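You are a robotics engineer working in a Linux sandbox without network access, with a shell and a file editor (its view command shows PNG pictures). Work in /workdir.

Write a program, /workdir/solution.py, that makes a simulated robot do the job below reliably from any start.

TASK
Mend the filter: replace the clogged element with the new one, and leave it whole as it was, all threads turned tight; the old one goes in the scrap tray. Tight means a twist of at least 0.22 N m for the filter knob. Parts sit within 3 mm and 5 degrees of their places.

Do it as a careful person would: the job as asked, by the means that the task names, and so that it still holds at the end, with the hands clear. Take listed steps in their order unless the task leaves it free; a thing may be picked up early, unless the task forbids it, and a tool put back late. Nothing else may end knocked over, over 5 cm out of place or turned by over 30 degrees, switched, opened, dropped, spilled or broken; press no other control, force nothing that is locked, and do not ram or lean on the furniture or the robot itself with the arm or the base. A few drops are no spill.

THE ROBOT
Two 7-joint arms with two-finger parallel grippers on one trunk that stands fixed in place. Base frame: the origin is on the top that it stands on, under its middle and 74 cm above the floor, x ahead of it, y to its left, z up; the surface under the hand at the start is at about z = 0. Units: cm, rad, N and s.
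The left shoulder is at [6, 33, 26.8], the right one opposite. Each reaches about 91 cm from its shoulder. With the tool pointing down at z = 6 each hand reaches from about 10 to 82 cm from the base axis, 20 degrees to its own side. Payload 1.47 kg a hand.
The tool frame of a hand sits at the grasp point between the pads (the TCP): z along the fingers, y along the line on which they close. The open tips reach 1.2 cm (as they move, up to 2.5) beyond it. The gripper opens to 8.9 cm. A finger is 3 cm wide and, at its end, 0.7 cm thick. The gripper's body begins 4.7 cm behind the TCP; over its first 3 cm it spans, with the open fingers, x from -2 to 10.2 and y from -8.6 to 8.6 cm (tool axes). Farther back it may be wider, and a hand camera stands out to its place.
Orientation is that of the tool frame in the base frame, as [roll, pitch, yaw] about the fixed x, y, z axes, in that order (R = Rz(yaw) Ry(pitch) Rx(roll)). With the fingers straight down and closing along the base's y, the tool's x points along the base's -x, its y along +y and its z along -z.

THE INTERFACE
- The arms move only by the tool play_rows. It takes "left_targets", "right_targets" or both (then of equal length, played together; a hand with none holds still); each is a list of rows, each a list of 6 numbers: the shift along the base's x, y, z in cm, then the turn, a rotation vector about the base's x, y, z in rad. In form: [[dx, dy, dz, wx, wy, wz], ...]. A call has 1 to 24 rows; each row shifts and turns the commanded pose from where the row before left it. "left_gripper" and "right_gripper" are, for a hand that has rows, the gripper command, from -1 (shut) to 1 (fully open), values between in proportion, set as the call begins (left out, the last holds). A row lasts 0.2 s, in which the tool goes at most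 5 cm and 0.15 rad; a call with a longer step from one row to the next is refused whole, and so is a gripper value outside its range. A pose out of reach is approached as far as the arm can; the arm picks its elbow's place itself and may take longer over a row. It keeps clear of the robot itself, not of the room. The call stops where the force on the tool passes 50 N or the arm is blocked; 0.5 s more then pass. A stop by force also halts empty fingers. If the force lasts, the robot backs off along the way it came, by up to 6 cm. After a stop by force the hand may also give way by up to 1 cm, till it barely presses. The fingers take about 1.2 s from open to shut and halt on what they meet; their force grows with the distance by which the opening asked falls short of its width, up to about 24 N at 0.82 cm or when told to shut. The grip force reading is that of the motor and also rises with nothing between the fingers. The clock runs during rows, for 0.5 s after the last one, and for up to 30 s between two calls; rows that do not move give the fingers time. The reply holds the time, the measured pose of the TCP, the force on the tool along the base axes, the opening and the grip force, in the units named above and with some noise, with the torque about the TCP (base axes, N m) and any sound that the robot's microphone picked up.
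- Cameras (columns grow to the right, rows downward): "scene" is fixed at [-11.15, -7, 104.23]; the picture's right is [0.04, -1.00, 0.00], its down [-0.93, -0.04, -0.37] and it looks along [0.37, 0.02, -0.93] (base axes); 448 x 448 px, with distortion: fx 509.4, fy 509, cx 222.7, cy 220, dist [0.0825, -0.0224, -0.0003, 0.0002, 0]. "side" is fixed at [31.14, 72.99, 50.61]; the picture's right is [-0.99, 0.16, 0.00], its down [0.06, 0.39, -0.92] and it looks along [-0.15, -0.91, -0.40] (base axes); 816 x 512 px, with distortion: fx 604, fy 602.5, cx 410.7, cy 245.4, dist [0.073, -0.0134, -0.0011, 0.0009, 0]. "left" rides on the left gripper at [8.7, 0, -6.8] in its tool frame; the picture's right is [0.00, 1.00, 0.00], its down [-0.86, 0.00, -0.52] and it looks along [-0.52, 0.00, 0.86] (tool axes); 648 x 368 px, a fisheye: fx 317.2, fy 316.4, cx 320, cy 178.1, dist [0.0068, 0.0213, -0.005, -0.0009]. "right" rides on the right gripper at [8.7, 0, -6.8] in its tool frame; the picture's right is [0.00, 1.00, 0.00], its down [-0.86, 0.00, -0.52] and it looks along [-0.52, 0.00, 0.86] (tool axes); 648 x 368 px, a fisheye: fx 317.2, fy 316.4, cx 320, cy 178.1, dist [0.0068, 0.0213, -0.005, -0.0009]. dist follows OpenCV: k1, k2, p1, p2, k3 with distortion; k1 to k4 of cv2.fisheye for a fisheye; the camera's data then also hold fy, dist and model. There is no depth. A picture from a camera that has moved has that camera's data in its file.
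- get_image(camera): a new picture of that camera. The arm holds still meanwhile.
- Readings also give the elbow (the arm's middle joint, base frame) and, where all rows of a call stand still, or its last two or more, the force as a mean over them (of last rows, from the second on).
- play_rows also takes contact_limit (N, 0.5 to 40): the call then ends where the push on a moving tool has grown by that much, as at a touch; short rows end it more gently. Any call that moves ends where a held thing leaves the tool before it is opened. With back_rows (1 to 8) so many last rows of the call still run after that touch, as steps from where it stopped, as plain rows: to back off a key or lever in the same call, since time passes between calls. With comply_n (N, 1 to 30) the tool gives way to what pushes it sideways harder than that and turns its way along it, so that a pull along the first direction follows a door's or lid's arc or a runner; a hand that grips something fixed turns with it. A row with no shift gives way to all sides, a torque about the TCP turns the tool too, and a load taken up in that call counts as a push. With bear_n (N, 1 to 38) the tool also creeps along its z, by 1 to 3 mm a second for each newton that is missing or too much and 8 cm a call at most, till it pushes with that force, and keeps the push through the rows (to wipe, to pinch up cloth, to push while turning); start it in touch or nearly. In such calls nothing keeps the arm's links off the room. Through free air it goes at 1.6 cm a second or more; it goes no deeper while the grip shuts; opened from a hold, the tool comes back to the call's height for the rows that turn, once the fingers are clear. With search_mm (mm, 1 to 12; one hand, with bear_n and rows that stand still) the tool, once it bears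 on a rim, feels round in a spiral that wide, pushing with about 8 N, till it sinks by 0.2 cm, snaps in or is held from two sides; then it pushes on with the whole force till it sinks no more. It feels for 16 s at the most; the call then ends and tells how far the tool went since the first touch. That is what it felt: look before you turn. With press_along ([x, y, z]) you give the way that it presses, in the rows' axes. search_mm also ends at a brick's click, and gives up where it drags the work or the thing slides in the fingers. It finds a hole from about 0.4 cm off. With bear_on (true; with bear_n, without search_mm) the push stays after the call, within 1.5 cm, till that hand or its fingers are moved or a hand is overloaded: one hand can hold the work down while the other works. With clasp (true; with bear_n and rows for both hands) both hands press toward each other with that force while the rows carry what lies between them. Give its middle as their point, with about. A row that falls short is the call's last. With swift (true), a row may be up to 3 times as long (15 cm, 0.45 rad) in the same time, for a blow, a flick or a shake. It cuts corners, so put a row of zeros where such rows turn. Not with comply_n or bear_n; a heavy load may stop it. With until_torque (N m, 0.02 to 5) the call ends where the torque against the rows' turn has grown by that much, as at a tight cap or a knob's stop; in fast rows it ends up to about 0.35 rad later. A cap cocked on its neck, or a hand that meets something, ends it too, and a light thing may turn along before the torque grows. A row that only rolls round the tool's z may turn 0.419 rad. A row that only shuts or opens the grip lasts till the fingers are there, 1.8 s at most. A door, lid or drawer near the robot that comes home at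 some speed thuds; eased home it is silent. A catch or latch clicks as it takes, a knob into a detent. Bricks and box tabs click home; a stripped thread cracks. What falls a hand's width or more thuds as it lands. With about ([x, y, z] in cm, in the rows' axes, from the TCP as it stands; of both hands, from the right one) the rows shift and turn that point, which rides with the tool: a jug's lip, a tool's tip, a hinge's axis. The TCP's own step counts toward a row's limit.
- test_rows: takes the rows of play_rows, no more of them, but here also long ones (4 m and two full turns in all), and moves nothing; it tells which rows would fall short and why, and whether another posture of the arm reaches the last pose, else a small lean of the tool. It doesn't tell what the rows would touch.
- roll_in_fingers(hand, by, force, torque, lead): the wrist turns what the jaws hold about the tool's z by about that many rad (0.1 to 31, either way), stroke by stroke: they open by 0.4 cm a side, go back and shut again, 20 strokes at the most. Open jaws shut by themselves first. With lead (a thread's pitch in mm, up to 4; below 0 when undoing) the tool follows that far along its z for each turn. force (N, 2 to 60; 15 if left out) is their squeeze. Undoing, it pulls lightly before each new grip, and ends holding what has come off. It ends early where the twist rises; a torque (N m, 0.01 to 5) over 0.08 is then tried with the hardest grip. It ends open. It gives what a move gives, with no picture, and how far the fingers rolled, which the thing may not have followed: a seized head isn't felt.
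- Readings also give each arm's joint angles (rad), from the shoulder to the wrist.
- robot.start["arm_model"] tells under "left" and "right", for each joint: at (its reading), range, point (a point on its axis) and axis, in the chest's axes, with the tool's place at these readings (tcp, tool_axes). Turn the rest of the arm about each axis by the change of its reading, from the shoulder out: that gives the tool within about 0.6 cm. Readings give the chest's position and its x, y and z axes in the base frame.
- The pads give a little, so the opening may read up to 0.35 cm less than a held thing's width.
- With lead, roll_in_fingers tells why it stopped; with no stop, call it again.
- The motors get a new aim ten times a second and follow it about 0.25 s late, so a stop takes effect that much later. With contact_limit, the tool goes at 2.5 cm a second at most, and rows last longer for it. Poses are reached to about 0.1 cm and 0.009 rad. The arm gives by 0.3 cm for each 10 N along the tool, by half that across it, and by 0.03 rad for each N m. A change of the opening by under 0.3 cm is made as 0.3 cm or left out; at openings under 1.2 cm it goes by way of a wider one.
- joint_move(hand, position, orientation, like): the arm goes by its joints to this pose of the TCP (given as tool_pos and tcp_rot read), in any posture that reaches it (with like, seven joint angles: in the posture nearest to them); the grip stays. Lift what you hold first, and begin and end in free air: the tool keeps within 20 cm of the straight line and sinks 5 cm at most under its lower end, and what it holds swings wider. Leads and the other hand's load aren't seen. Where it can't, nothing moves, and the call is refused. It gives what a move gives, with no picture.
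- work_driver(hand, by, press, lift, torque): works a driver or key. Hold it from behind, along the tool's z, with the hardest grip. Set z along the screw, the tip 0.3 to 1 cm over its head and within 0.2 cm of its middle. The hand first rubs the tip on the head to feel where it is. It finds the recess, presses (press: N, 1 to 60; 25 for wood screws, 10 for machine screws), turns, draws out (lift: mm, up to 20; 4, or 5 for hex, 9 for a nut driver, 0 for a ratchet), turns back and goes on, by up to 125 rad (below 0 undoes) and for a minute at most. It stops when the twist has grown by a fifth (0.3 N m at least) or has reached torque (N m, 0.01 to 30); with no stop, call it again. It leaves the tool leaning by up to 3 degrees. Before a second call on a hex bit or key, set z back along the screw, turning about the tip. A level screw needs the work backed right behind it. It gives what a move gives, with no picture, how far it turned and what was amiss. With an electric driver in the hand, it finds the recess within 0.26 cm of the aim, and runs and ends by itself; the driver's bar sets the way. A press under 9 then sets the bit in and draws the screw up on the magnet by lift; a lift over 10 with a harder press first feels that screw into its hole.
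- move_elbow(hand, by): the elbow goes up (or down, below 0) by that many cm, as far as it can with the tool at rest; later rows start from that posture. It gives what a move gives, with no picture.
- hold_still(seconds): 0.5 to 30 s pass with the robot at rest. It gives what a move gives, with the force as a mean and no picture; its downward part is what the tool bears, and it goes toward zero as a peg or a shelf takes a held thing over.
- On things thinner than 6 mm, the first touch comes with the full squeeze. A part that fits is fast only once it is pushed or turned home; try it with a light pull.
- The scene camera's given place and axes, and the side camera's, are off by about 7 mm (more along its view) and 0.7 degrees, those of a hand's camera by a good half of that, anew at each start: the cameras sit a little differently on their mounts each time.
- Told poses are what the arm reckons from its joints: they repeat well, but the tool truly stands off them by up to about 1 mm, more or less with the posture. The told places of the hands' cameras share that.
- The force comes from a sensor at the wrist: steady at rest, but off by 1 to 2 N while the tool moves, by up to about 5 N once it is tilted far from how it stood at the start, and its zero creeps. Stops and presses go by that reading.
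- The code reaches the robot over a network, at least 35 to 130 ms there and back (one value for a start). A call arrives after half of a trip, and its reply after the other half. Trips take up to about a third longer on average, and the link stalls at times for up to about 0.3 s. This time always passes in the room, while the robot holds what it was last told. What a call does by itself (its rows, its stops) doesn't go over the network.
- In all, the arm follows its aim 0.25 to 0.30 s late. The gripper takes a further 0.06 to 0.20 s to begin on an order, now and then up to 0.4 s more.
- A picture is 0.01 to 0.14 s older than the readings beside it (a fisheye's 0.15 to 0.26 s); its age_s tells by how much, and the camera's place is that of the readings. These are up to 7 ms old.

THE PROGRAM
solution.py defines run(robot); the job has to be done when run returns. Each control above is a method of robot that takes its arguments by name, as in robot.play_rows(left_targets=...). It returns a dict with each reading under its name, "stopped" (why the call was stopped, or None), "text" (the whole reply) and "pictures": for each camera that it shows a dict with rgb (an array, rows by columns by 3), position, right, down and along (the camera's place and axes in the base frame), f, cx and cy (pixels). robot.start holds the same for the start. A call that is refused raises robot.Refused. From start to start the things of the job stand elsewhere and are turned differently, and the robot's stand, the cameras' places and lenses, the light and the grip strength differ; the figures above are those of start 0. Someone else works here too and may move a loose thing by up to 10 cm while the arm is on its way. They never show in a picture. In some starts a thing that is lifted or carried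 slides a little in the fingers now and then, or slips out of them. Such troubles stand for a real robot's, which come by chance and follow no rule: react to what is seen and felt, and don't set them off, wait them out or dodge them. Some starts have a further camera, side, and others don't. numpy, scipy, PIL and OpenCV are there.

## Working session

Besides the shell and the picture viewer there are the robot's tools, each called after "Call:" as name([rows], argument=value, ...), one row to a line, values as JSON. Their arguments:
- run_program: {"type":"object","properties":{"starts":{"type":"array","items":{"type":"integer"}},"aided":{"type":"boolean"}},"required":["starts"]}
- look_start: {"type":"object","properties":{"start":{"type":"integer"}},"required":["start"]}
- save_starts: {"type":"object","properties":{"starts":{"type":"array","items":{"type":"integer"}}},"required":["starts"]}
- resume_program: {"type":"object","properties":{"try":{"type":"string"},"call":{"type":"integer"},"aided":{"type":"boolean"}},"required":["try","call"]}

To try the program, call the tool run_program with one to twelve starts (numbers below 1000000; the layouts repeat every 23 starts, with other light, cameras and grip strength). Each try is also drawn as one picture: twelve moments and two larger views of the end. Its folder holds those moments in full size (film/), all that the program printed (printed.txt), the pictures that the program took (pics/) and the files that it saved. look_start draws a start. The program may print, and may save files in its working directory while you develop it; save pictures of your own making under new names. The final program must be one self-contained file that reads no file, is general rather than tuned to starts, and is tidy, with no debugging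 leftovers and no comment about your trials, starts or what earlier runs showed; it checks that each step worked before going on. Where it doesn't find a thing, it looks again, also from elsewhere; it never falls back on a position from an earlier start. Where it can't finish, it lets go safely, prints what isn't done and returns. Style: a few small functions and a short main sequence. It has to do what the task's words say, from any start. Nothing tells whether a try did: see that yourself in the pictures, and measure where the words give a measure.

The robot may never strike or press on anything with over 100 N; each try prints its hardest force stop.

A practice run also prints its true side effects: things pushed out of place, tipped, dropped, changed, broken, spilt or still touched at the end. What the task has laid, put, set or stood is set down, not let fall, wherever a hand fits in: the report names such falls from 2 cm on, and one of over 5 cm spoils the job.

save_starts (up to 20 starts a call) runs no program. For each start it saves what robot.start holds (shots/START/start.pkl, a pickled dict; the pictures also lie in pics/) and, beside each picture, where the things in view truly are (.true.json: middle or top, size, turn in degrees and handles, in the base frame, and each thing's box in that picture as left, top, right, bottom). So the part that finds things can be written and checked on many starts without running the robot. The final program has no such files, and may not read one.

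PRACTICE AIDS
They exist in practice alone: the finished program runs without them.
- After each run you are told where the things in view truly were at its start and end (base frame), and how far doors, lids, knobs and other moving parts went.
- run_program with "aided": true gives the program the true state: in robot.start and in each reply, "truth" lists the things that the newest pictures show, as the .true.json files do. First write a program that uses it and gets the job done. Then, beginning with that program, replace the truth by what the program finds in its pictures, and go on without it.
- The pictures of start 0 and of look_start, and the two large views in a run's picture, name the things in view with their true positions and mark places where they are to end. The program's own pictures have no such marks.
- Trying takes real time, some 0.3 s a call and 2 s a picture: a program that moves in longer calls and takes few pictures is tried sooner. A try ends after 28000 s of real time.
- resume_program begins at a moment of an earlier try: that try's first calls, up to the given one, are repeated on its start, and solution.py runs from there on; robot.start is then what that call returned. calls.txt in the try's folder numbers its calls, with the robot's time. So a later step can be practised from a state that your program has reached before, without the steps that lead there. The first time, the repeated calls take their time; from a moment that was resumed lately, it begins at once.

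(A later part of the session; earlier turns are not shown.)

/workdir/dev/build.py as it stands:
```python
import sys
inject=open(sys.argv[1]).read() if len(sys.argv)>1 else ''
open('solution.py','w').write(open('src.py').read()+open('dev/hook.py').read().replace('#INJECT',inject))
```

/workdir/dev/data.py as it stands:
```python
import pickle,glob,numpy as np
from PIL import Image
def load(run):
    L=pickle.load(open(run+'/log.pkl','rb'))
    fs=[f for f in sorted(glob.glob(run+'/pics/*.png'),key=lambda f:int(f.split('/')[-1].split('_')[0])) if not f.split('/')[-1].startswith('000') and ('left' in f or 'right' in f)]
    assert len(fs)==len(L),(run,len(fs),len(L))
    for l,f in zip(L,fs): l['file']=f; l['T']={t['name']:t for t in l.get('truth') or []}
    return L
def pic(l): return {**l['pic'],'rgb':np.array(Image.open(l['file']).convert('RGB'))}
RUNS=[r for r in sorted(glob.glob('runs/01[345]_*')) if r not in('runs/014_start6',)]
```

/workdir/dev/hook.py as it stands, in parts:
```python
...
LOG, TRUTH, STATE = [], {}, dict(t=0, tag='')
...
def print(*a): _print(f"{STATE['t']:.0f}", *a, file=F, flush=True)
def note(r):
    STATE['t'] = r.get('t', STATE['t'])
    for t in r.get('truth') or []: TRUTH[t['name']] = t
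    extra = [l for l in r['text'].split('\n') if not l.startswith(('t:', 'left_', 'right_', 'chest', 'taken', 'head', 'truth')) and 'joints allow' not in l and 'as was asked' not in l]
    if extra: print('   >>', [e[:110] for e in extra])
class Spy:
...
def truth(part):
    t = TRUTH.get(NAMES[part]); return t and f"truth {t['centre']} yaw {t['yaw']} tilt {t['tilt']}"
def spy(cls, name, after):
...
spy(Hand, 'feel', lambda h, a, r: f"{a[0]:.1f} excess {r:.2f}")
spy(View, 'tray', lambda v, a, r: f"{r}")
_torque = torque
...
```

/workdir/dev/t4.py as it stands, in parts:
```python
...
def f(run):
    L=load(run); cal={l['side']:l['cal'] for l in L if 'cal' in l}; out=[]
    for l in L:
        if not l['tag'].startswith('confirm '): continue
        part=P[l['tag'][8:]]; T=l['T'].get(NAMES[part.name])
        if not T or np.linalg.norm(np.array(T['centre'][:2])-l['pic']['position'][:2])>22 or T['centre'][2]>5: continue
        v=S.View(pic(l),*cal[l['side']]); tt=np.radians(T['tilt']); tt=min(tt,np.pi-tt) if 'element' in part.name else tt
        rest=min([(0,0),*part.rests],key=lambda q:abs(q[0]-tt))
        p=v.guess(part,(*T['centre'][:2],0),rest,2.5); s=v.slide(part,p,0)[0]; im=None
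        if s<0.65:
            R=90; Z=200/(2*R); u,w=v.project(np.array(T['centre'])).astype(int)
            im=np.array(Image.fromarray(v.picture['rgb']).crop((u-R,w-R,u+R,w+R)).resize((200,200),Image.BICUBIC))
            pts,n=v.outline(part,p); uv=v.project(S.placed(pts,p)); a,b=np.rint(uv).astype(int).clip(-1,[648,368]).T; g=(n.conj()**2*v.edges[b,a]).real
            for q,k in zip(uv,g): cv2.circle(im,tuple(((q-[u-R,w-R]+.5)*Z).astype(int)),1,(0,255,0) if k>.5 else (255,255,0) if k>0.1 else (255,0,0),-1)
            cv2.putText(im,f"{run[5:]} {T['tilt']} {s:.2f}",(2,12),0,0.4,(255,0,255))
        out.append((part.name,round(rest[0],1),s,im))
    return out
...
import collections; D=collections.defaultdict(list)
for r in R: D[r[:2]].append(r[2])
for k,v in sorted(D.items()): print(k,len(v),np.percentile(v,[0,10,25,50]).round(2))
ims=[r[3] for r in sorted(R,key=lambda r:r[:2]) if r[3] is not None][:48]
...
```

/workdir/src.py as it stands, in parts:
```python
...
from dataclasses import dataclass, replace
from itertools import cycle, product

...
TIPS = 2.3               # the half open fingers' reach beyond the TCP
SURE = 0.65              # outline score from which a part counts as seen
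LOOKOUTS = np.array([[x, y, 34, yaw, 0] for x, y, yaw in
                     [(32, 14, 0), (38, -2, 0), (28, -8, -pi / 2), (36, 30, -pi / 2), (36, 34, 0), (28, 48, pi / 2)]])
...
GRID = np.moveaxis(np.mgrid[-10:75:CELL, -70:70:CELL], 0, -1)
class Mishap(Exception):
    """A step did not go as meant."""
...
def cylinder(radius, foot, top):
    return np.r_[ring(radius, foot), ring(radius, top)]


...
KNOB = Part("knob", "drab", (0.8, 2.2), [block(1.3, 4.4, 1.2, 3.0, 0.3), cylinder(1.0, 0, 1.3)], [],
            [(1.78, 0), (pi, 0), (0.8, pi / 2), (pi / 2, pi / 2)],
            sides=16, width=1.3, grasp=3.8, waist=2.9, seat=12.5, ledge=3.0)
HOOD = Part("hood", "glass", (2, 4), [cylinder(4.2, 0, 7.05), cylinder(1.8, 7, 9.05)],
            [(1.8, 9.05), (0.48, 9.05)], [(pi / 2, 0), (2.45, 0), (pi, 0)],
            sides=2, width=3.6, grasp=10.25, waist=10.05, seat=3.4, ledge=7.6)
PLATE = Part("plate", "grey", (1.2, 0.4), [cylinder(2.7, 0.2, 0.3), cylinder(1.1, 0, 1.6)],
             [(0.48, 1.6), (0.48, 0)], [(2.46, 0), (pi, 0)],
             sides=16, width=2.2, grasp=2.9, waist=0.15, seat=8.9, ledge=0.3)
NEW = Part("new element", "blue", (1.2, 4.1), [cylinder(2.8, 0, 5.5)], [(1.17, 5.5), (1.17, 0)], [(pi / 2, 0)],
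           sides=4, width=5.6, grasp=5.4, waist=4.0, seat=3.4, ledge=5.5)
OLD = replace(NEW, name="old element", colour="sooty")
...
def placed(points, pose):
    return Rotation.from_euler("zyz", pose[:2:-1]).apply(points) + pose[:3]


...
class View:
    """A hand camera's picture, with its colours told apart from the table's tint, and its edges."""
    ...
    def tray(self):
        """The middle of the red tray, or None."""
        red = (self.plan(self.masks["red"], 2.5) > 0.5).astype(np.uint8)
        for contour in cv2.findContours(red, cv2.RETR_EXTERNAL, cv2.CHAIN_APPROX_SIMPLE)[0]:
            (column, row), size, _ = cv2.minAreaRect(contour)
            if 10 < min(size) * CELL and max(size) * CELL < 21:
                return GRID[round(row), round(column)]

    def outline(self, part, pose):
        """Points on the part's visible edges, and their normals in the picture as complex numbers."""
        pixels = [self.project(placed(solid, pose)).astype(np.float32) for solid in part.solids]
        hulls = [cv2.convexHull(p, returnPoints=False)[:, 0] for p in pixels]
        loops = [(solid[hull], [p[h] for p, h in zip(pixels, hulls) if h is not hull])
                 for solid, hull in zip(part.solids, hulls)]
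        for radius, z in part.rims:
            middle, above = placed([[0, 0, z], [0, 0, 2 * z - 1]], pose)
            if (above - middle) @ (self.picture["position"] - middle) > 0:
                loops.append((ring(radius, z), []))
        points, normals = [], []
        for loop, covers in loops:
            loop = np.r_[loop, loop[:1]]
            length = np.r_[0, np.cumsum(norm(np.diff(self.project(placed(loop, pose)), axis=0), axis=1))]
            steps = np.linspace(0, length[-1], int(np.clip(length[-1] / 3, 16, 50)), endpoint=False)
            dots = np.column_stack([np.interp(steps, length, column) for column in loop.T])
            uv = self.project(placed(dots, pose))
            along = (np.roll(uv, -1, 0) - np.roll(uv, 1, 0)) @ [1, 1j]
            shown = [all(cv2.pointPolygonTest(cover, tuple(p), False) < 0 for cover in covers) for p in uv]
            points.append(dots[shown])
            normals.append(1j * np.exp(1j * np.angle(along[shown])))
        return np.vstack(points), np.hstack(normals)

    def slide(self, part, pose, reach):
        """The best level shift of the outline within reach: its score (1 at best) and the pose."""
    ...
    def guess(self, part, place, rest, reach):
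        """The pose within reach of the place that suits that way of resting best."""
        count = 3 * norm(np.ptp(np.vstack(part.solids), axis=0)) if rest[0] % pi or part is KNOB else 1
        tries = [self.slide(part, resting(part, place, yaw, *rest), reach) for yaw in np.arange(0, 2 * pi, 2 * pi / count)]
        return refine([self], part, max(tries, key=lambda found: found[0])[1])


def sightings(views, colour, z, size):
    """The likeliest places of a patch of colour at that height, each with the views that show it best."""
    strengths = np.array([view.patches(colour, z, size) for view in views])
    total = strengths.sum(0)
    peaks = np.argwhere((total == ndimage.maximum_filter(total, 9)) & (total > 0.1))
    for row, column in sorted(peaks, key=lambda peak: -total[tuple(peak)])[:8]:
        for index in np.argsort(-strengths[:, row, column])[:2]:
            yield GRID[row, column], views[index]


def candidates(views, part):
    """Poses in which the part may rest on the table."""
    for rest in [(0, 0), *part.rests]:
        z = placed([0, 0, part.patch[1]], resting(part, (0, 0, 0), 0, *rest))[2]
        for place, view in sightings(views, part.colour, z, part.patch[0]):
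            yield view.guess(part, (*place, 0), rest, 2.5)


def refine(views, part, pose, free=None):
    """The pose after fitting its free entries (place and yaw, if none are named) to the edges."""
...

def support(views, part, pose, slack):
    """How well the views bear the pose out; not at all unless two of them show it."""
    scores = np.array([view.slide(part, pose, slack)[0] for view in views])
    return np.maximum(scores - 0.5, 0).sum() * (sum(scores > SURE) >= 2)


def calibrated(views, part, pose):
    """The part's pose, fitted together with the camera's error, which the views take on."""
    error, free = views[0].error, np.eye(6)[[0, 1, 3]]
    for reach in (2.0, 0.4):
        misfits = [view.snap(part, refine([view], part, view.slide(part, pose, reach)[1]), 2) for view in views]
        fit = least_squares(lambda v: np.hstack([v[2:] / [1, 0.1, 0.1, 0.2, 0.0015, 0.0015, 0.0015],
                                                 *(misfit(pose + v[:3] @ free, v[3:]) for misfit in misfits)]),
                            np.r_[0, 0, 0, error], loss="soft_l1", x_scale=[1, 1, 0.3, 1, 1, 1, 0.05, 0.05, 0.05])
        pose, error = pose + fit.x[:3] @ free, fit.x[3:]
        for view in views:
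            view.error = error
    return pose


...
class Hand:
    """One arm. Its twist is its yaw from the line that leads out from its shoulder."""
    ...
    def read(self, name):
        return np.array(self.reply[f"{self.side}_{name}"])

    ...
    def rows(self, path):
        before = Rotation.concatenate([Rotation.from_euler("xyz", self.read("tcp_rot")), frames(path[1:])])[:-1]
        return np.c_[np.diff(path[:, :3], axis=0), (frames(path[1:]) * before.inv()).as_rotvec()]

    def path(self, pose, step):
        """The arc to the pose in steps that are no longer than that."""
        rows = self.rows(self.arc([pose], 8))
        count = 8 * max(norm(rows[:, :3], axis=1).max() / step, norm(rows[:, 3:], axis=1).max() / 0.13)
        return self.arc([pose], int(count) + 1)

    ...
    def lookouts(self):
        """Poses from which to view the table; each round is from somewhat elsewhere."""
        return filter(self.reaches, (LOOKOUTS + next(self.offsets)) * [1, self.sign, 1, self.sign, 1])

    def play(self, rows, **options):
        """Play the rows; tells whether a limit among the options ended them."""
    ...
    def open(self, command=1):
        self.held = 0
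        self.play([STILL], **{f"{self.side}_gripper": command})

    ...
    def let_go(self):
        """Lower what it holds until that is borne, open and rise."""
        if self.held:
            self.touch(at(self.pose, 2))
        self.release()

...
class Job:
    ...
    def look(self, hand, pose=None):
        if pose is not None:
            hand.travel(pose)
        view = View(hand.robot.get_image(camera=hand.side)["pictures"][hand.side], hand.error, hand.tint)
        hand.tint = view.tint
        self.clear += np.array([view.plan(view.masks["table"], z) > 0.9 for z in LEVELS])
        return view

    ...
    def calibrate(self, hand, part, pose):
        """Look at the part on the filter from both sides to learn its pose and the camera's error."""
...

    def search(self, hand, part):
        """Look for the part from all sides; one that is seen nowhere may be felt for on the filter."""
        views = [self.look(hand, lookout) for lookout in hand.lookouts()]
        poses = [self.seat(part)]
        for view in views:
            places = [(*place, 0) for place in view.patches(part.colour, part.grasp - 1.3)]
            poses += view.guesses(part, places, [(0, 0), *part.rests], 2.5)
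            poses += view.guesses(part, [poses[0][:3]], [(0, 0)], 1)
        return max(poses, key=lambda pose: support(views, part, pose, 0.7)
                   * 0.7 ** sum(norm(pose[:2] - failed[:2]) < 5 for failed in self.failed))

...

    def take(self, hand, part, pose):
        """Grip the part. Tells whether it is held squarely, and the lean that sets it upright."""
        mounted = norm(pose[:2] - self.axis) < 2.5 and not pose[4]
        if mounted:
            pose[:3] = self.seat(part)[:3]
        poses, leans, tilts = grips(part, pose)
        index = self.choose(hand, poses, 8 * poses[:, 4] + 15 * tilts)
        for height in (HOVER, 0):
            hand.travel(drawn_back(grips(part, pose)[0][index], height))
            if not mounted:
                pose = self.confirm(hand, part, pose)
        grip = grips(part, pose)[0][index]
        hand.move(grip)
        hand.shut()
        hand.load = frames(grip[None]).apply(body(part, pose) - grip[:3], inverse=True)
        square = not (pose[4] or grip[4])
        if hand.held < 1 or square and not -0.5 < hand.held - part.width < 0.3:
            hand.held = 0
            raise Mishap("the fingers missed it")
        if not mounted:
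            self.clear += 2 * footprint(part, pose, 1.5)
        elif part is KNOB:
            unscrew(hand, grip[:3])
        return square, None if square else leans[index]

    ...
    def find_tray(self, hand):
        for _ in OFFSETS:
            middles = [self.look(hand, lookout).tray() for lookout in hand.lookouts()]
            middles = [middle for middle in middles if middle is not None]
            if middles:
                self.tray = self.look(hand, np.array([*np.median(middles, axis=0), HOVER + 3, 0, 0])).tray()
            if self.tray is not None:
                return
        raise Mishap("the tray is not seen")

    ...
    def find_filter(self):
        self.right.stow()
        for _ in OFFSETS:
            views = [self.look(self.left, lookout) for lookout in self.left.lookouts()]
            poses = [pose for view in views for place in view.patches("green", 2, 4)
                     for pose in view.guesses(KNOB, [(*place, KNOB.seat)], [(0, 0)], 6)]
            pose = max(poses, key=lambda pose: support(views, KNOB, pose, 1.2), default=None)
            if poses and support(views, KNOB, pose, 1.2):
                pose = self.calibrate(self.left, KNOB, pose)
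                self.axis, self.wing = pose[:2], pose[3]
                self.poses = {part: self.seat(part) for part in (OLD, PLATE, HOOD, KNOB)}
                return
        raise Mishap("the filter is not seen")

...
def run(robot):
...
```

View /workdir/v/m.png

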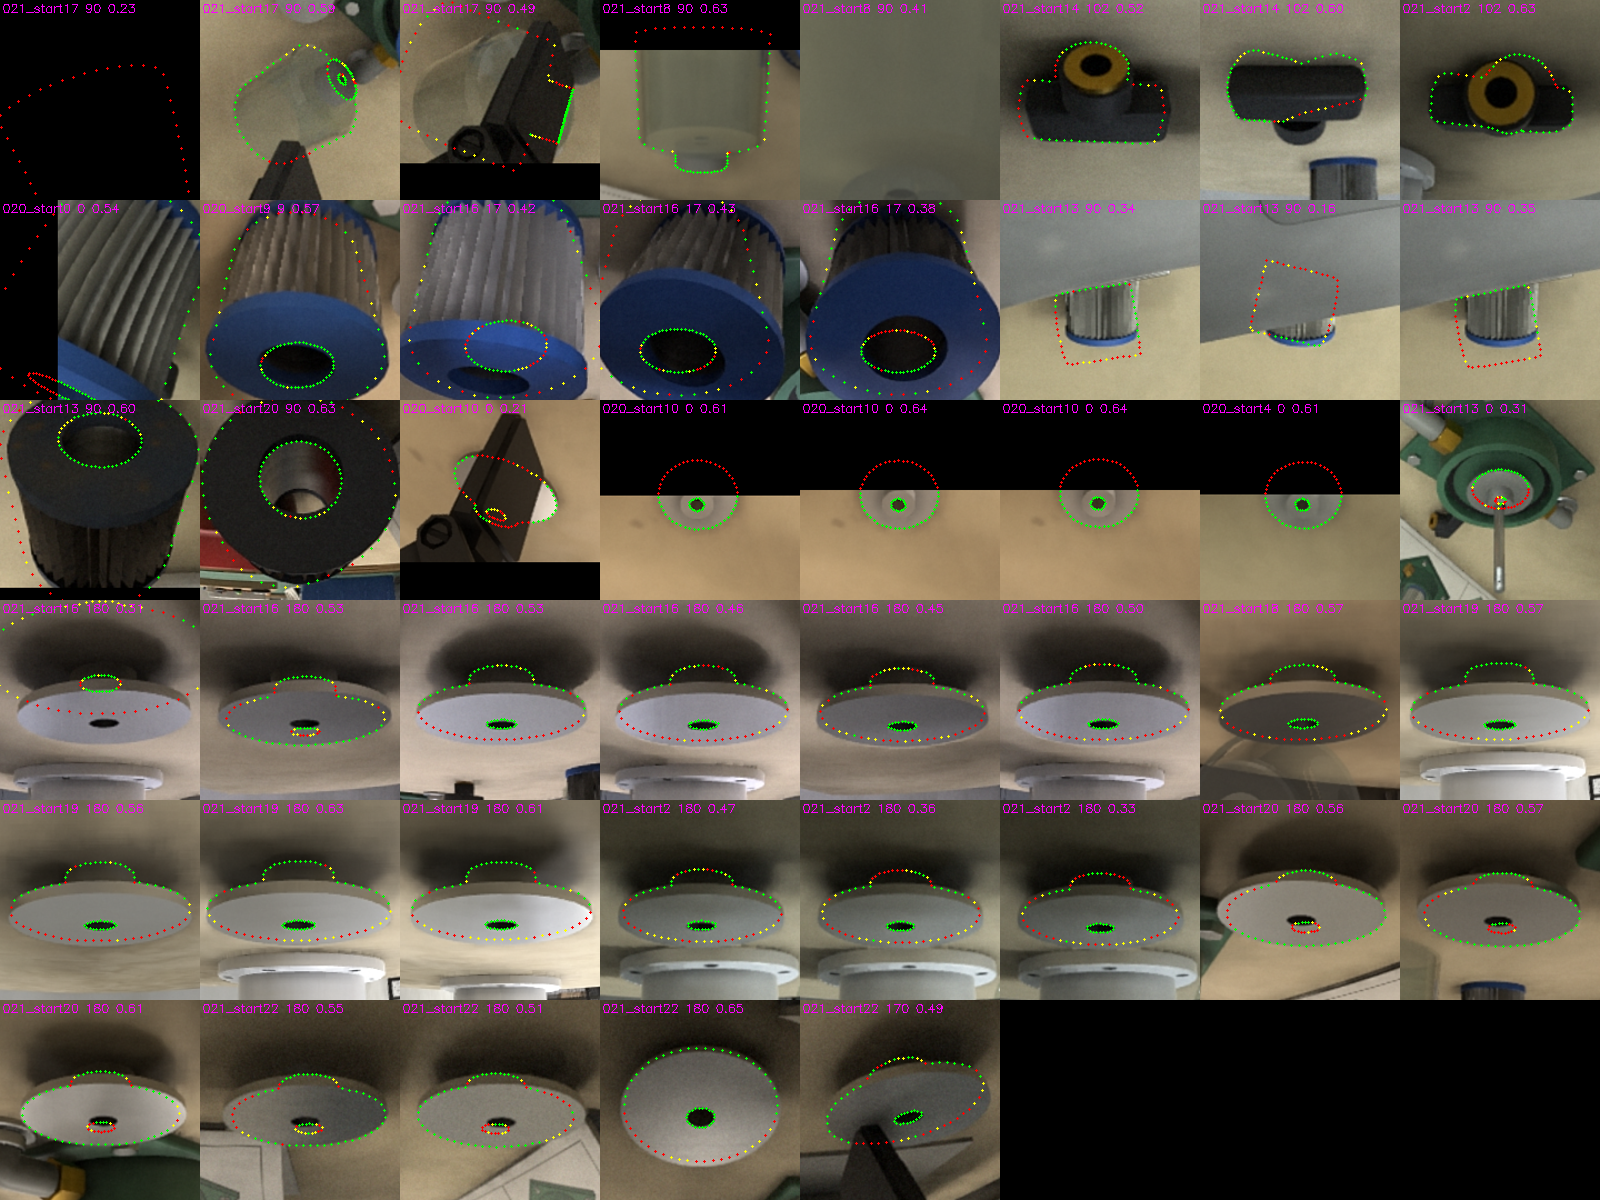

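```bash
cd /workdir; python - <<'E'
s=open('src.py').read()
def rep(a,b,n=1):
    global s
    assert s.count(a)==n,(a,s.count(a))
    s=s.replace(a,b)
def between(a,b,new):
    global s
    i=s.index(a); j=s.index(b,i); s=s[:i]+new+s[j:]
rep('''[cylinder(2.7, 0.2, 0.3), cylinder(1.1, 0, 1.6)],
             [(0.48, 1.6), (0.48, 0)], [(2.46, 0), (pi, 0)],''','''[cylinder(2.7, 0, 0.3), cylinder(1.1, 0, 1.6)],
             [(0.48, 1.6), (2.7, 0.3), (0.48, 0), (2.7, 0)], [(0.35, 0), (1, 0), (2.46, 0), (pi, 0)],''')
rep("[(pi / 2, 0), (2.45, 0), (pi, 0)],","[(0.3, 0), (pi / 2, 0), (2.45, 0), (pi, 0)],")
rep('''[(1.17, 5.5), (1.17, 0)], [(pi / 2, 0)],
           sides''','''[(1.17, 5.5), (1.17, 0)],
           [(0.3, 0), (pi / 2, 0)], sides''')
rep("placed([[0, 0, z], [0, 0, 2 * z - 1]], pose)","placed([[0, 0, z], [0, 0, 2 * z - 0.1]], pose)")
between('def support(','def calibrated','''def support(views, part, pose, slack=0.7):
    """How well each of the views bears the pose out."""
    return np.array([max(view.slide(part, pose, slack)[0] - 0.4, 0) for view in views])


''')
rep("[:2]:\n            yield GRID","[:3]:\n            yield GRID")
between('    def search(self','    def take(self','''    def survey(self, hand):
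        return [self.look(hand, lookout) for lookout in hand.lookouts()]

    def search(self, hand, part):
        """Look for the part from all sides; places at which a step has failed count for less."""
        views, seat = self.survey(hand), self.seat(part)
        poses = [seat, *(view.guess(part, seat[:3], (0, 0), 1) for view in views), *candidates(views, part)]
        pose = max(poses, key=lambda pose: (support(views, part, pose).sum() + 0.1)
                   * 0.7 ** sum(norm(pose[:2] - failed[:2]) < 5 for failed in self.failed))
        return refine([*compress(views, support(views, part, pose))], part, pose, pose[4] % pi and [0, 1, 2, 3, 4])

    def confirm(self, hand, part, pose):
        """The part's pose as seen from nearby; after failures a poorer match will do."""
        view = self.look(hand)
        pose = refine([view], part, view.slide(part, pose, 1.5)[1])
        if view.slide(part, pose, 0)[0] < 0.58 - 0.05 * min(len(self.failed), 4):
            raise Mishap("it is no longer where it was")
        return pose

''')
rep("from itertools import cycle, product","from itertools import compress, cycle, product")
rep("SURE = 0.65              # outline score from which a part counts as seen\n","")
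between("            views = [self.look(self.left, lookout) for","                self.axis, self.wing =",'''            views = self.survey(self.left)
            poses = [view.guess(KNOB, (*place, KNOB.seat), (0, 0), 4) for place, view in sightings(views, "green", 2, 4)]
            scores = [support(views, KNOB, pose, 1.2).sum() for pose in poses]
            if max(scores, default=0) > 0.7:
                pose = self.calibrate(self.left, KNOB, poses[np.argmax(scores)])
''')
rep('''            middles = [self.look(hand, lookout).tray() for lookout in hand.lookouts()]
            middles = [middle for middle in middles if middle is not None]
''','''            middles = [middle for middle in map(View.tray, self.survey(hand)) if middle is not None]
''')
open('src.py','w').write(s)
E
cat > dev/ev6.py <<'E'
import sys; sys.path[:0]=['.','dev']
from data import *
from multiprocessing import Pool
from src import *
def f(run):
    L=load(run); V=[]; tint=None
    for l in L[:6]: V.append(View(pic(l),np.zeros(6),tint)); tint=V[-1].tint
    T=np.array(L[0]['T']['filter knob']['centre'][:2])
    poses=[v.guess(KNOB,(*p,KNOB.seat),(0,0),4) for p,v in sightings(V,'green',2,4)]
    s=np.array([support(V,KNOB,p,1.2).sum() for p in poses]); d=np.array([norm(p[:2]-T) for p in poses])
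    return f"{run[5:]} best {s.max():.2f} d {d[s.argmax()]:.1f} good {(s[d<1.5]>.7).sum()} wrong {s[d>3].max(initial=0):.2f}"
with Pool(2) as p: print(*p.map(f,sorted(glob.glob('runs/02[01]_*')),1),sep='\n')
E
time python dev/ev6.py
sed -i 's/out.append((part.name,round(rest\[0\],1),s,im))/out.append((part.name,round(rest[0],1),s,im,np.linalg.norm((lambda b:(b.min(0)+b.max(0))\/2)(S.body(part,p))[:2]-T["centre"][:2])))/; s/D\[r\[:2\]\].append(r\[2\])/D[r[:2]].append((r[2],r[4]))/; s/np.percentile(v,\[0,10,25,50\]).round(2))/np.percentile(np.array(v)[:,0],[0,10,25,50]).round(2),np.percentile(np.array(v)[:,1],[50,75,90]).round(2))/' dev/t4.py; python dev/t4.py '02[01]'
```

```text
020_start0 best 1.89 d 0.3 good 2 wrong 0.36
020_start1 best 2.02 d 1.0 good 3 wrong 0.25
020_start10 best 1.98 d 0.5 good 2 wrong 0.10
020_start11 best 2.00 d 0.3 good 2 wrong 0.34
020_start12 best 2.13 d 0.7 good 3 wrong 0.08
020_start3 best 2.29 d 0.9 good 3 wrong 0.33
020_start4 best 1.63 d 1.2 good 1 wrong 0.25
020_start5 best 2.32 d 1.1 good 3 wrong 0.15
020_start6 best 2.30 d 0.2 good 3 wrong 0.12
020_start7 best 2.11 d 0.8 good 2 wrong 0.19
020_start8 best 2.08 d 0.5 good 3 wrong 0.35
020_start9 best 1.77 d 0.5 good 2 wrong 0.12
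021_start13 best 1.96 d 0.7 good 3 wrong 0.33
021_start14 best 2.25 d 0.5 good 3 wrong 0.10
021_start15 best 2.18 d 0.6 good 3 wrong 0.08
021_start16 best 1.85 d 0.4 good 2 wrong 0.19
021_start17 best 1.85 d 0.4 good 3 wrong 0.08
021_start18 best 2.22 d 0.6 good 3 wrong 0.18
021_start19 best 2.04 d 0.7 good 1 wrong 0.16
021_start2 best 1.80 d 0.1 good 2 wrong 0.38
021_start20 best 1.85 d 0.7 good 2 wrong 0.39
021_start21 best 2.25 d 0.5 good 3 wrong 0.17
021_start22 best 1.75 d 0.9 good 2 wrong 0.00
021_start8 best 1.98 d 0.5 good 2 wrong 0.37
('hood', 0) 55 [0.78 0.82 0.85 0.88] [0.1  0.14 0.17]
('hood', 1.6) 21 [0.23 0.49 0.68 0.78] [0.2  0.75 0.91]
('hood', 3.1) 4 [0.73 0.77 0.83 0.86] [0.14 0.2  0.2 ]
('knob', 0) 46 [0.81 0.86 0.9  0.92] [0.11 0.15 0.23]
('knob', 1.8) 67 [0.52 0.76 0.87 0.91] [0.37 0.51 0.64]
('knob', 3.1) 3 [0.79 0.82 0.87 0.96] [0.16 0.18 0.19]
('new element', 0) 85 [0.54 0.89 0.93 0.96] [0.11 0.17 0.23]
('new element', 0.3) 10 [0.53 0.57 0.84 0.89] [0.29 0.44 0.52]
('new element', 1.6) 8 [0.16 0.29 0.35 0.82] [0.22 0.98 1.97]
('old element', 0) 24 [0.72 0.75 0.82 0.92] [0.16 0.18 0.24]
('old element', 1.6) 14 [0.6  0.65 0.7  0.85] [0.17 0.26 0.48]
('plate', 0) 82 [0.21 0.85 0.96 0.97] [0.13 0.18 0.23]
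('plate', 2.5) 1 [0.72 0.72 0.72 0.72] [0.26 0.26 0.26]
('plate', 3.1) 53 [0.42 0.8  0.86 0.95] [0.15 0.2  0.29]
real	0m22.062s
user	0m43.392s
sys	0m0.327s
```

```bash
cd /workdir; sed -i 's/(\*place, KNOB.seat), (0, 0), 4)/(*place, KNOB.seat), (0, 0), 5)/' src.py; cp src.py dev/src_v4.py
cat > dev/f2.py <<'E'
from src_v4 import *
def find(views, part, seat):
    j=Job.__new__(Job); j.failed=[]; j.survey=lambda h:views; j.seat=lambda p:seat
    p=j.search(None,part)
    return p,f"sup {support(views,part,p).sum():.2f}"
E
(python dev/ev7.py f2 > dev/f2.out 2>&1 &)
cat > dev/inj_drop.py <<'E'
import random
DROPS = dict(per_bring=2, chance=1.0, give_up=4)
_take, _follow, _bring, _carry = Job.take, Hand.follow, Job.bring, Job.carry
def take(self, hand, part, pose):
    STATE['arm'] = None; STATE['misses'] += 1
    if STATE['misses'] > DROPS['give_up']: raise GiveUp()
    r = _take(self, hand, part, pose)
    STATE['misses'] = 0
    if r[0] and STATE['drops'] < DROPS['per_bring'] and random.random() < DROPS['chance']: STATE['arm'] = 'soon'
    return r
def carry(self, hand, pose):
    if STATE.get('arm'): STATE['arm'] = 1 if random.random() < 0.15 else 2
    _carry(self, hand, pose)
def follow(self, path, **o):
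    if STATE.get('arm') in (1, 2) and self.held:
        STATE['arm'] -= 1
        if STATE['arm'] == 0:
            STATE['drops'] += 1; rows = self.rows(path); k = random.randrange(len(rows))
            if k: self.play(rows[:k])
            print('DROP', STATE['part'], 'at', self.pose); self.held = 0
            self.play(rows[k:k + 4], **{self.side + '_gripper': 1}); raise Mishap('dropped on purpose')
    return _follow(self, path, **o)
class GiveUp(Exception): pass
def bring(self, hand, part, deliver):
    STATE.update(drops=0, misses=0, part=part.name)
    try: _bring(self, hand, part, deliver); print('BROUGHT', part.name)
    except (GiveUp, Mishap):
        print('LOST', part.name, truth(part)); STATE['arm'] = None
        hand.let_go()
Job.take, Hand.follow, Job.bring, Job.carry = take, follow, bring, carry
E
python - <<'E'
s=open('dev/hook.py').read()
s=s.replace("and 'joints allow' not in l","and 'joints allow' not in l and (l not in STATE.setdefault('said', set()) or not l.startswith(('hardest', 'stops so')))")
s=s.replace("    if extra: print('   >>'","    STATE.setdefault('said', set()).update(extra)\n    if extra: print('   >>'")
s=s.replace("spy(View, 'tray', lambda v, a, r: f\"{r}\")","spy(Job, 'find_tray', lambda j, a, r: f\"{j.tray} {TRUTH.get('scrap tray', {}).get('centre')}\")\n_f = Hand.follow\ndef follow(self, path, **o):\n    if STATE['tag'] == 'carry' and len(path) > 2 and norm(path[0, :2] - path[-1, :2]) > 1: print('carry z', path[:, 2].round().astype(int))\n    return _f(self, path, **o)\nHand.follow = follow\nspy(Job, 'carry', lambda j, a, r: '')")
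open('dev/hook.py','w').write(s)
E
python dev/build.py; python -c "import solution"; sed -n '/^# ---- The job/,$p' src.py
```

```text
# ---- The job ----

class Job:
    def __init__(self, robot):
        self.left, self.right = Hand(robot, "left"), Hand(robot, "right")
        self.clear = 0                # how often the table was seen through each cell of each level
        self.poses = {}               # of the parts whose places are known
        self.failed = []              # hand poses at which a step with the present part failed
        self.axis = self.wing = None  # the filter's, and the yaw of its knob
        self.tray = None              # its middle

    def look(self, hand, pose=None):
        if pose is not None:
            hand.travel(pose)
        view = View(hand.robot.get_image(camera=hand.side)["pictures"][hand.side], hand.error, hand.tint)
        hand.tint = view.tint
        self.clear += np.array([view.plan(view.masks["table"], z) > 0.9 for z in LEVELS])
        return view

    def seat(self, part):
        return np.array([*self.axis, part.seat, self.wing, 0, 0])

    def heights(self):
        """How high things stand on the grid; where the table was never seen behind them, they count as tall."""
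        heights = ndimage.grey_opening(np.where(self.clear.T >= 2, LEVELS, 30.0).min(2).T, 3)
        heights[norm(GRID - self.axis, axis=2) < 1.5] = ROD
        for part, pose in self.poses.items():
            heights = np.maximum(heights, footprint(part, pose, 0.5) * body(part, pose)[:, 2].max())
        return heights

    def depths(self, points, poses, margin=0):
        """How far points of the tool frame come below the tops of things, at each hand pose."""
        heights, points = ndimage.maximum_filter(self.heights(), 1 + int(2 * margin / CELL)), carried(points, poses)
        cells = (points[..., :2] - GRID[0, 0]).T / CELL
        return ndimage.map_coordinates(heights, cells, order=0, mode="nearest").T - points[..., 2]

    def choose(self, hand, poses, costs):
        """The index of the hand pose in reach that costs least and keeps the gripper clearest."""
        twists = abs(hand.polar(poses)[3])
        for failed in self.failed:
            costs = costs + 10 * (norm(poses[:, :2] - failed[:2], axis=1) < 5) * (abs(wrap(poses[:, 3] - failed[3])) < 1)
        for index in np.argsort(costs + self.depths(GRIPPER, poses).clip(0, 2).sum(1) + twists)[:300]:
            if twists[index] < 2.7 and hand.reaches(poses[index]):
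                return index
        raise Mishap("it is out of reach")

    def calibrate(self, hand, part, pose):
        """Look at the part on the filter from both sides to learn its pose and the camera's error."""
        azimuth = hand.polar([*pose[:3], 0, 0])[1]
        for turn in (pi / 2, pi / 3):
            views = [self.look(hand, np.array([*pose[:2], z, azimuth + side * turn, 0]))
                     for side, z in ((1, 26), (1, 19), (-1, 19), (-1, 26))]
            pose = calibrated(views, part, pose)
            if min(view.slide(part, pose, 0)[0] for view in views) > 0.55:
                hand.error = views[0].error
                return pose
        raise Mishap(f"the {part.name} is not clearly seen")

    def survey(self, hand):
        return [self.look(hand, lookout) for lookout in hand.lookouts()]

    def search(self, hand, part):
        """Look for the part from all sides; places at which a step has failed count for less."""
        views, seat = self.survey(hand), self.seat(part)
        poses = [seat, *(view.guess(part, seat[:3], (0, 0), 1) for view in views), *candidates(views, part)]
        pose = max(poses, key=lambda pose: (support(views, part, pose).sum() + 0.1)
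                   * 0.7 ** sum(norm(pose[:2] - failed[:2]) < 5 for failed in self.failed))
        return refine([*compress(views, support(views, part, pose))], part, pose, pose[4] % pi and [0, 1, 2, 3, 4])

    def confirm(self, hand, part, pose):
        """The part's pose as seen from nearby; after failures a poorer match will do."""
        view = self.look(hand)
        pose = refine([view], part, view.slide(part, pose, 1.5)[1])
        if view.slide(part, pose, 0)[0] < 0.58 - 0.05 * min(len(self.failed), 4):
            raise Mishap("it is no longer where it was")
        return pose

    def take(self, hand, part, pose):
        """Grip the part. Tells whether it is held squarely, and the lean that sets it upright."""
        mounted = norm(pose[:2] - self.axis) < 2.5 and not pose[4]
        if mounted:
            pose[:3] = self.seat(part)[:3]
        poses, leans, tilts = grips(part, pose)
        index = self.choose(hand, poses, 8 * poses[:, 4] + 15 * tilts)
        for height in (HOVER, 0):
            hand.travel(drawn_back(grips(part, pose)[0][index], height))
            if not mounted:
                pose = self.confirm(hand, part, pose)
        grip = grips(part, pose)[0][index]
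        hand.move(grip)
        hand.shut()
        hand.load = frames(grip[None]).apply(body(part, pose) - grip[:3], inverse=True)
        square = not (pose[4] or grip[4])
        if hand.held < 1 or square and not -0.5 < hand.held - part.width < 0.3:
            hand.held = 0
            raise Mishap("the fingers missed it")
        if not mounted:
            self.clear += 2 * footprint(part, pose, 1.5)
        elif part is KNOB:
            unscrew(hand, grip[:3])
        return square, None if square else leans[index]

    def carry(self, hand, pose):
        """Take the load to over that hand pose, no higher than it takes to clear what is on the way."""
        path = hand.path(at(pose, hand.pose[2]), 2)
        points = np.vstack([GRIPPER, *(hand.load * [share, share, 1] for share in (0, 0.5, 1))])
        ceiling = np.maximum(path[:, 2] - carried(hand.load, path)[..., 2].min(1) + ROD + 2, HOVER)
        needed = np.minimum(path[:, 2] + self.depths(points, path, 2).max(1) + 2, ceiling)
        steps = np.arange(len(path))
        path[:, 2] = (needed - 3 * abs(steps - steps[:, None])).max(1)
        hand.move(path[0])
        hand.follow(path)

    def set_down(self, hand, pose):
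        """Carry the load to that place and lower it until it is borne."""
        self.carry(hand, pose)
        hand.lower(at(pose, pose[2] + 2 - carried(hand.load, pose[None])[..., 2].min()))
        if not hand.touch(at(pose, 1.5)):
            raise Mishap("nothing bears it")
        hand.release()

    def put_aside(self, hand, part, lean=None):
        """Set the part down on free table: as it stands or, with the forearm out of the way, at that lean."""
        room = ndimage.distance_transform_edt(self.heights() == 0)[::4, ::4] * CELL
        spots = GRID[::4, ::4]
        radius = norm(spots - hand.shoulder, axis=2)
        free = (room > 5) & (radius > (24 if lean is None else 30)) & (radius < 54) & (spots[..., 0] > 15)
        free &= hand.sign * (spots[..., 1] - self.axis[1]) > 10
        costs = 3 * np.maximum(8.5 - room[free], 0) + 0.3 * norm(spots[free] - hand.pose[:2], axis=1)
        poses = np.array([[*spot, part.grasp, yaw, lean or 0] for spot in spots[free] for yaw in YAWS])
        costs = np.repeat(costs, len(YAWS)) + (lean is not None) * 30 * abs(abs(hand.polar(poses)[3]) - 1.7)
        pose = poses[self.choose(hand, poses, costs)]
        self.set_down(hand, pose)
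        if lean is None:
            self.poses[part] = np.array([*pose[:2], 0, pose[3] + pi / 2, 0, 0])
        return True

    def find_tray(self, hand):
        for _ in OFFSETS:
            middles = [middle for middle in map(View.tray, self.survey(hand)) if middle is not None]
            if middles:
                self.tray = self.look(hand, np.array([*np.median(middles, axis=0), HOVER + 3, 0, 0])).tray()
            if self.tray is not None:
                return
        raise Mishap("the tray is not seen")

    def put_in_tray(self, hand, part):
        """Set the part down in the tray's middle, and look whether the tray is still round it."""
        place = self.tray
        self.set_down(hand, np.array([*place, part.grasp, 0, hand.pose[4]]))
        self.tray = self.look(hand, np.array([*place, HOVER + 3, 0, 0])).tray()
        if self.tray is None:
            self.find_tray(hand)
        return norm(self.tray - place) < 3.5

    def fit(self, hand, part):
        """Lower the part over the rod, feeling for the way, and check the height at which it sits."""
        home = self.seat(part)[2] + part.grasp
        if norm(hand.pose[:2] - self.axis) > 1:
            poses = grips(part, self.seat(part))[0][::2]
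            pose = at(poses[self.choose(hand, poses, 0)], ROD + 2 + part.grasp)
            self.carry(hand, pose)
            hand.lower(pose)
        hand.touch(at(hand.pose, home - 1.2))
        for margin in (0.25, 2):
            if hand.pose[2] > home + margin:
                hand.play([STILL] * 2, bear_n=5, search_mm=6)
        if hand.pose[2] > home + 2:
            raise Mishap("it does not go over the rod")
        self.poses[part] = self.seat(part)
        if abs(hand.feel(part.seat + part.ledge)) > 0.3:
            raise Mishap("it does not sit")
        return True

    def screw_on(self, hand, part):
        """Set the knob on the rod and turn it until it is tight, which has to take the whole thread."""
        start = np.array([*self.axis, HOVER, self.wing + pi / 2 + BITE, 0])
        start[3] = wrap(start[3], hand.polar(start)[1] + 1, pi)
        self.carry(hand, start)
        hand.touch(at(start, part.seat + part.grasp))
        point = np.array([*self.axis, hand.pose[2]])
        for stroke in range(STROKES + 6):
            angle = -2 - hand.twist
            if hand.turn(angle, LEAD, until_torque=0.12) and tighten(hand):
                hand.release()
                return stroke >= STROKES - 2
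            point = point + [0, 0, LEAD * angle]
            if stroke == 0 and comes_up(hand):
                return False
            regrip(hand, point, 1)
        raise Mishap("it does not get tight")

    def bring(self, hand, part, deliver):
        """Take the part and deliver it; one that sits badly in the fingers is set down and taken anew."""
        self.failed, lean = [], None
        for attempt in range(12):
            try:
                if attempt:
                    hand.back_off()
                if hand.held:
                    self.put_aside(hand, part, lean)
                pose, lean = self.poses.pop(part) if part in self.poses else self.search(hand, part), None
                if part is OLD and norm(pose[:2] - self.tray) < 6:
                    return
                square, lean = self.take(hand, part, pose)
                if (square or part is OLD) and deliver(hand, part):
                    return
            except Mishap as mishap:
                print(f"The {part.name}: {mishap}.")
                self.failed.append(hand.pose)
        raise Mishap(f"the {part.name} could not be brought to its place")

    def find_filter(self):
        self.right.stow()
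        for _ in OFFSETS:
            views = self.survey(self.left)
            poses = [view.guess(KNOB, (*place, KNOB.seat), (0, 0), 5) for place, view in sightings(views, "green", 2, 4)]
            scores = [support(views, KNOB, pose, 1.2).sum() for pose in poses]
            if max(scores, default=0) > 0.7:
                pose = self.calibrate(self.left, KNOB, poses[np.argmax(scores)])
                self.axis, self.wing = pose[:2], pose[3]
                self.poses = {part: self.seat(part) for part in (OLD, PLATE, HOOD, KNOB)}
                return
        raise Mishap("the filter is not seen")

    def open_filter(self):
        for part in (KNOB, HOOD, PLATE):
            self.bring(self.left, part, self.put_aside)
        self.left.stow()

    def scrap_old_element(self):
        self.find_tray(self.right)
        self.calibrate(self.right, OLD, self.seat(OLD))
        self.bring(self.right, OLD, self.put_in_tray)
        self.right.stow()

    def fit_new_element(self):
        self.bring(self.left, NEW, self.fit)

    def close_filter(self):
        for part in (PLATE, HOOD):
            self.bring(self.left, part, self.fit)
        self.bring(self.left, KNOB, self.screw_on)
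        self.left.stow()


def run(robot):
    job = Job(robot)
    steps = [job.find_filter, job.open_filter, job.scrap_old_element, job.fit_new_element, job.close_filter]
    try:
        while steps:
            steps[0]()
            steps.pop(0)
    except (Mishap, robot.Refused) as trouble:
        print(f"Stopped: {trouble}. Not done: {', '.join(step.__name__.replace('_', ' ') for step in steps)}.")
        for hand in (job.left, job.right):
            with suppress(Mishap, robot.Refused):
                hand.let_go()
```

```bash
cd /workdir; python - <<'E'
s=open('src.py').read()
a='''        mounted = norm(pose[:2] - self.axis) < 2.5 and not pose[4]
        if mounted:
            pose[:3] = self.seat(part)[:3]
'''
b='''        mounted = norm(pose[:2] - self.axis) < 2.5
        if mounted:
            pose = np.array([*self.axis, part.seat, pose[3], 0, 0])
'''
assert a in s
open('src.py','w').write(s.replace(a,b))
E
python dev/build.py dev/inj_drop.py; python -c "import solution"
```

```text
(no output)
```

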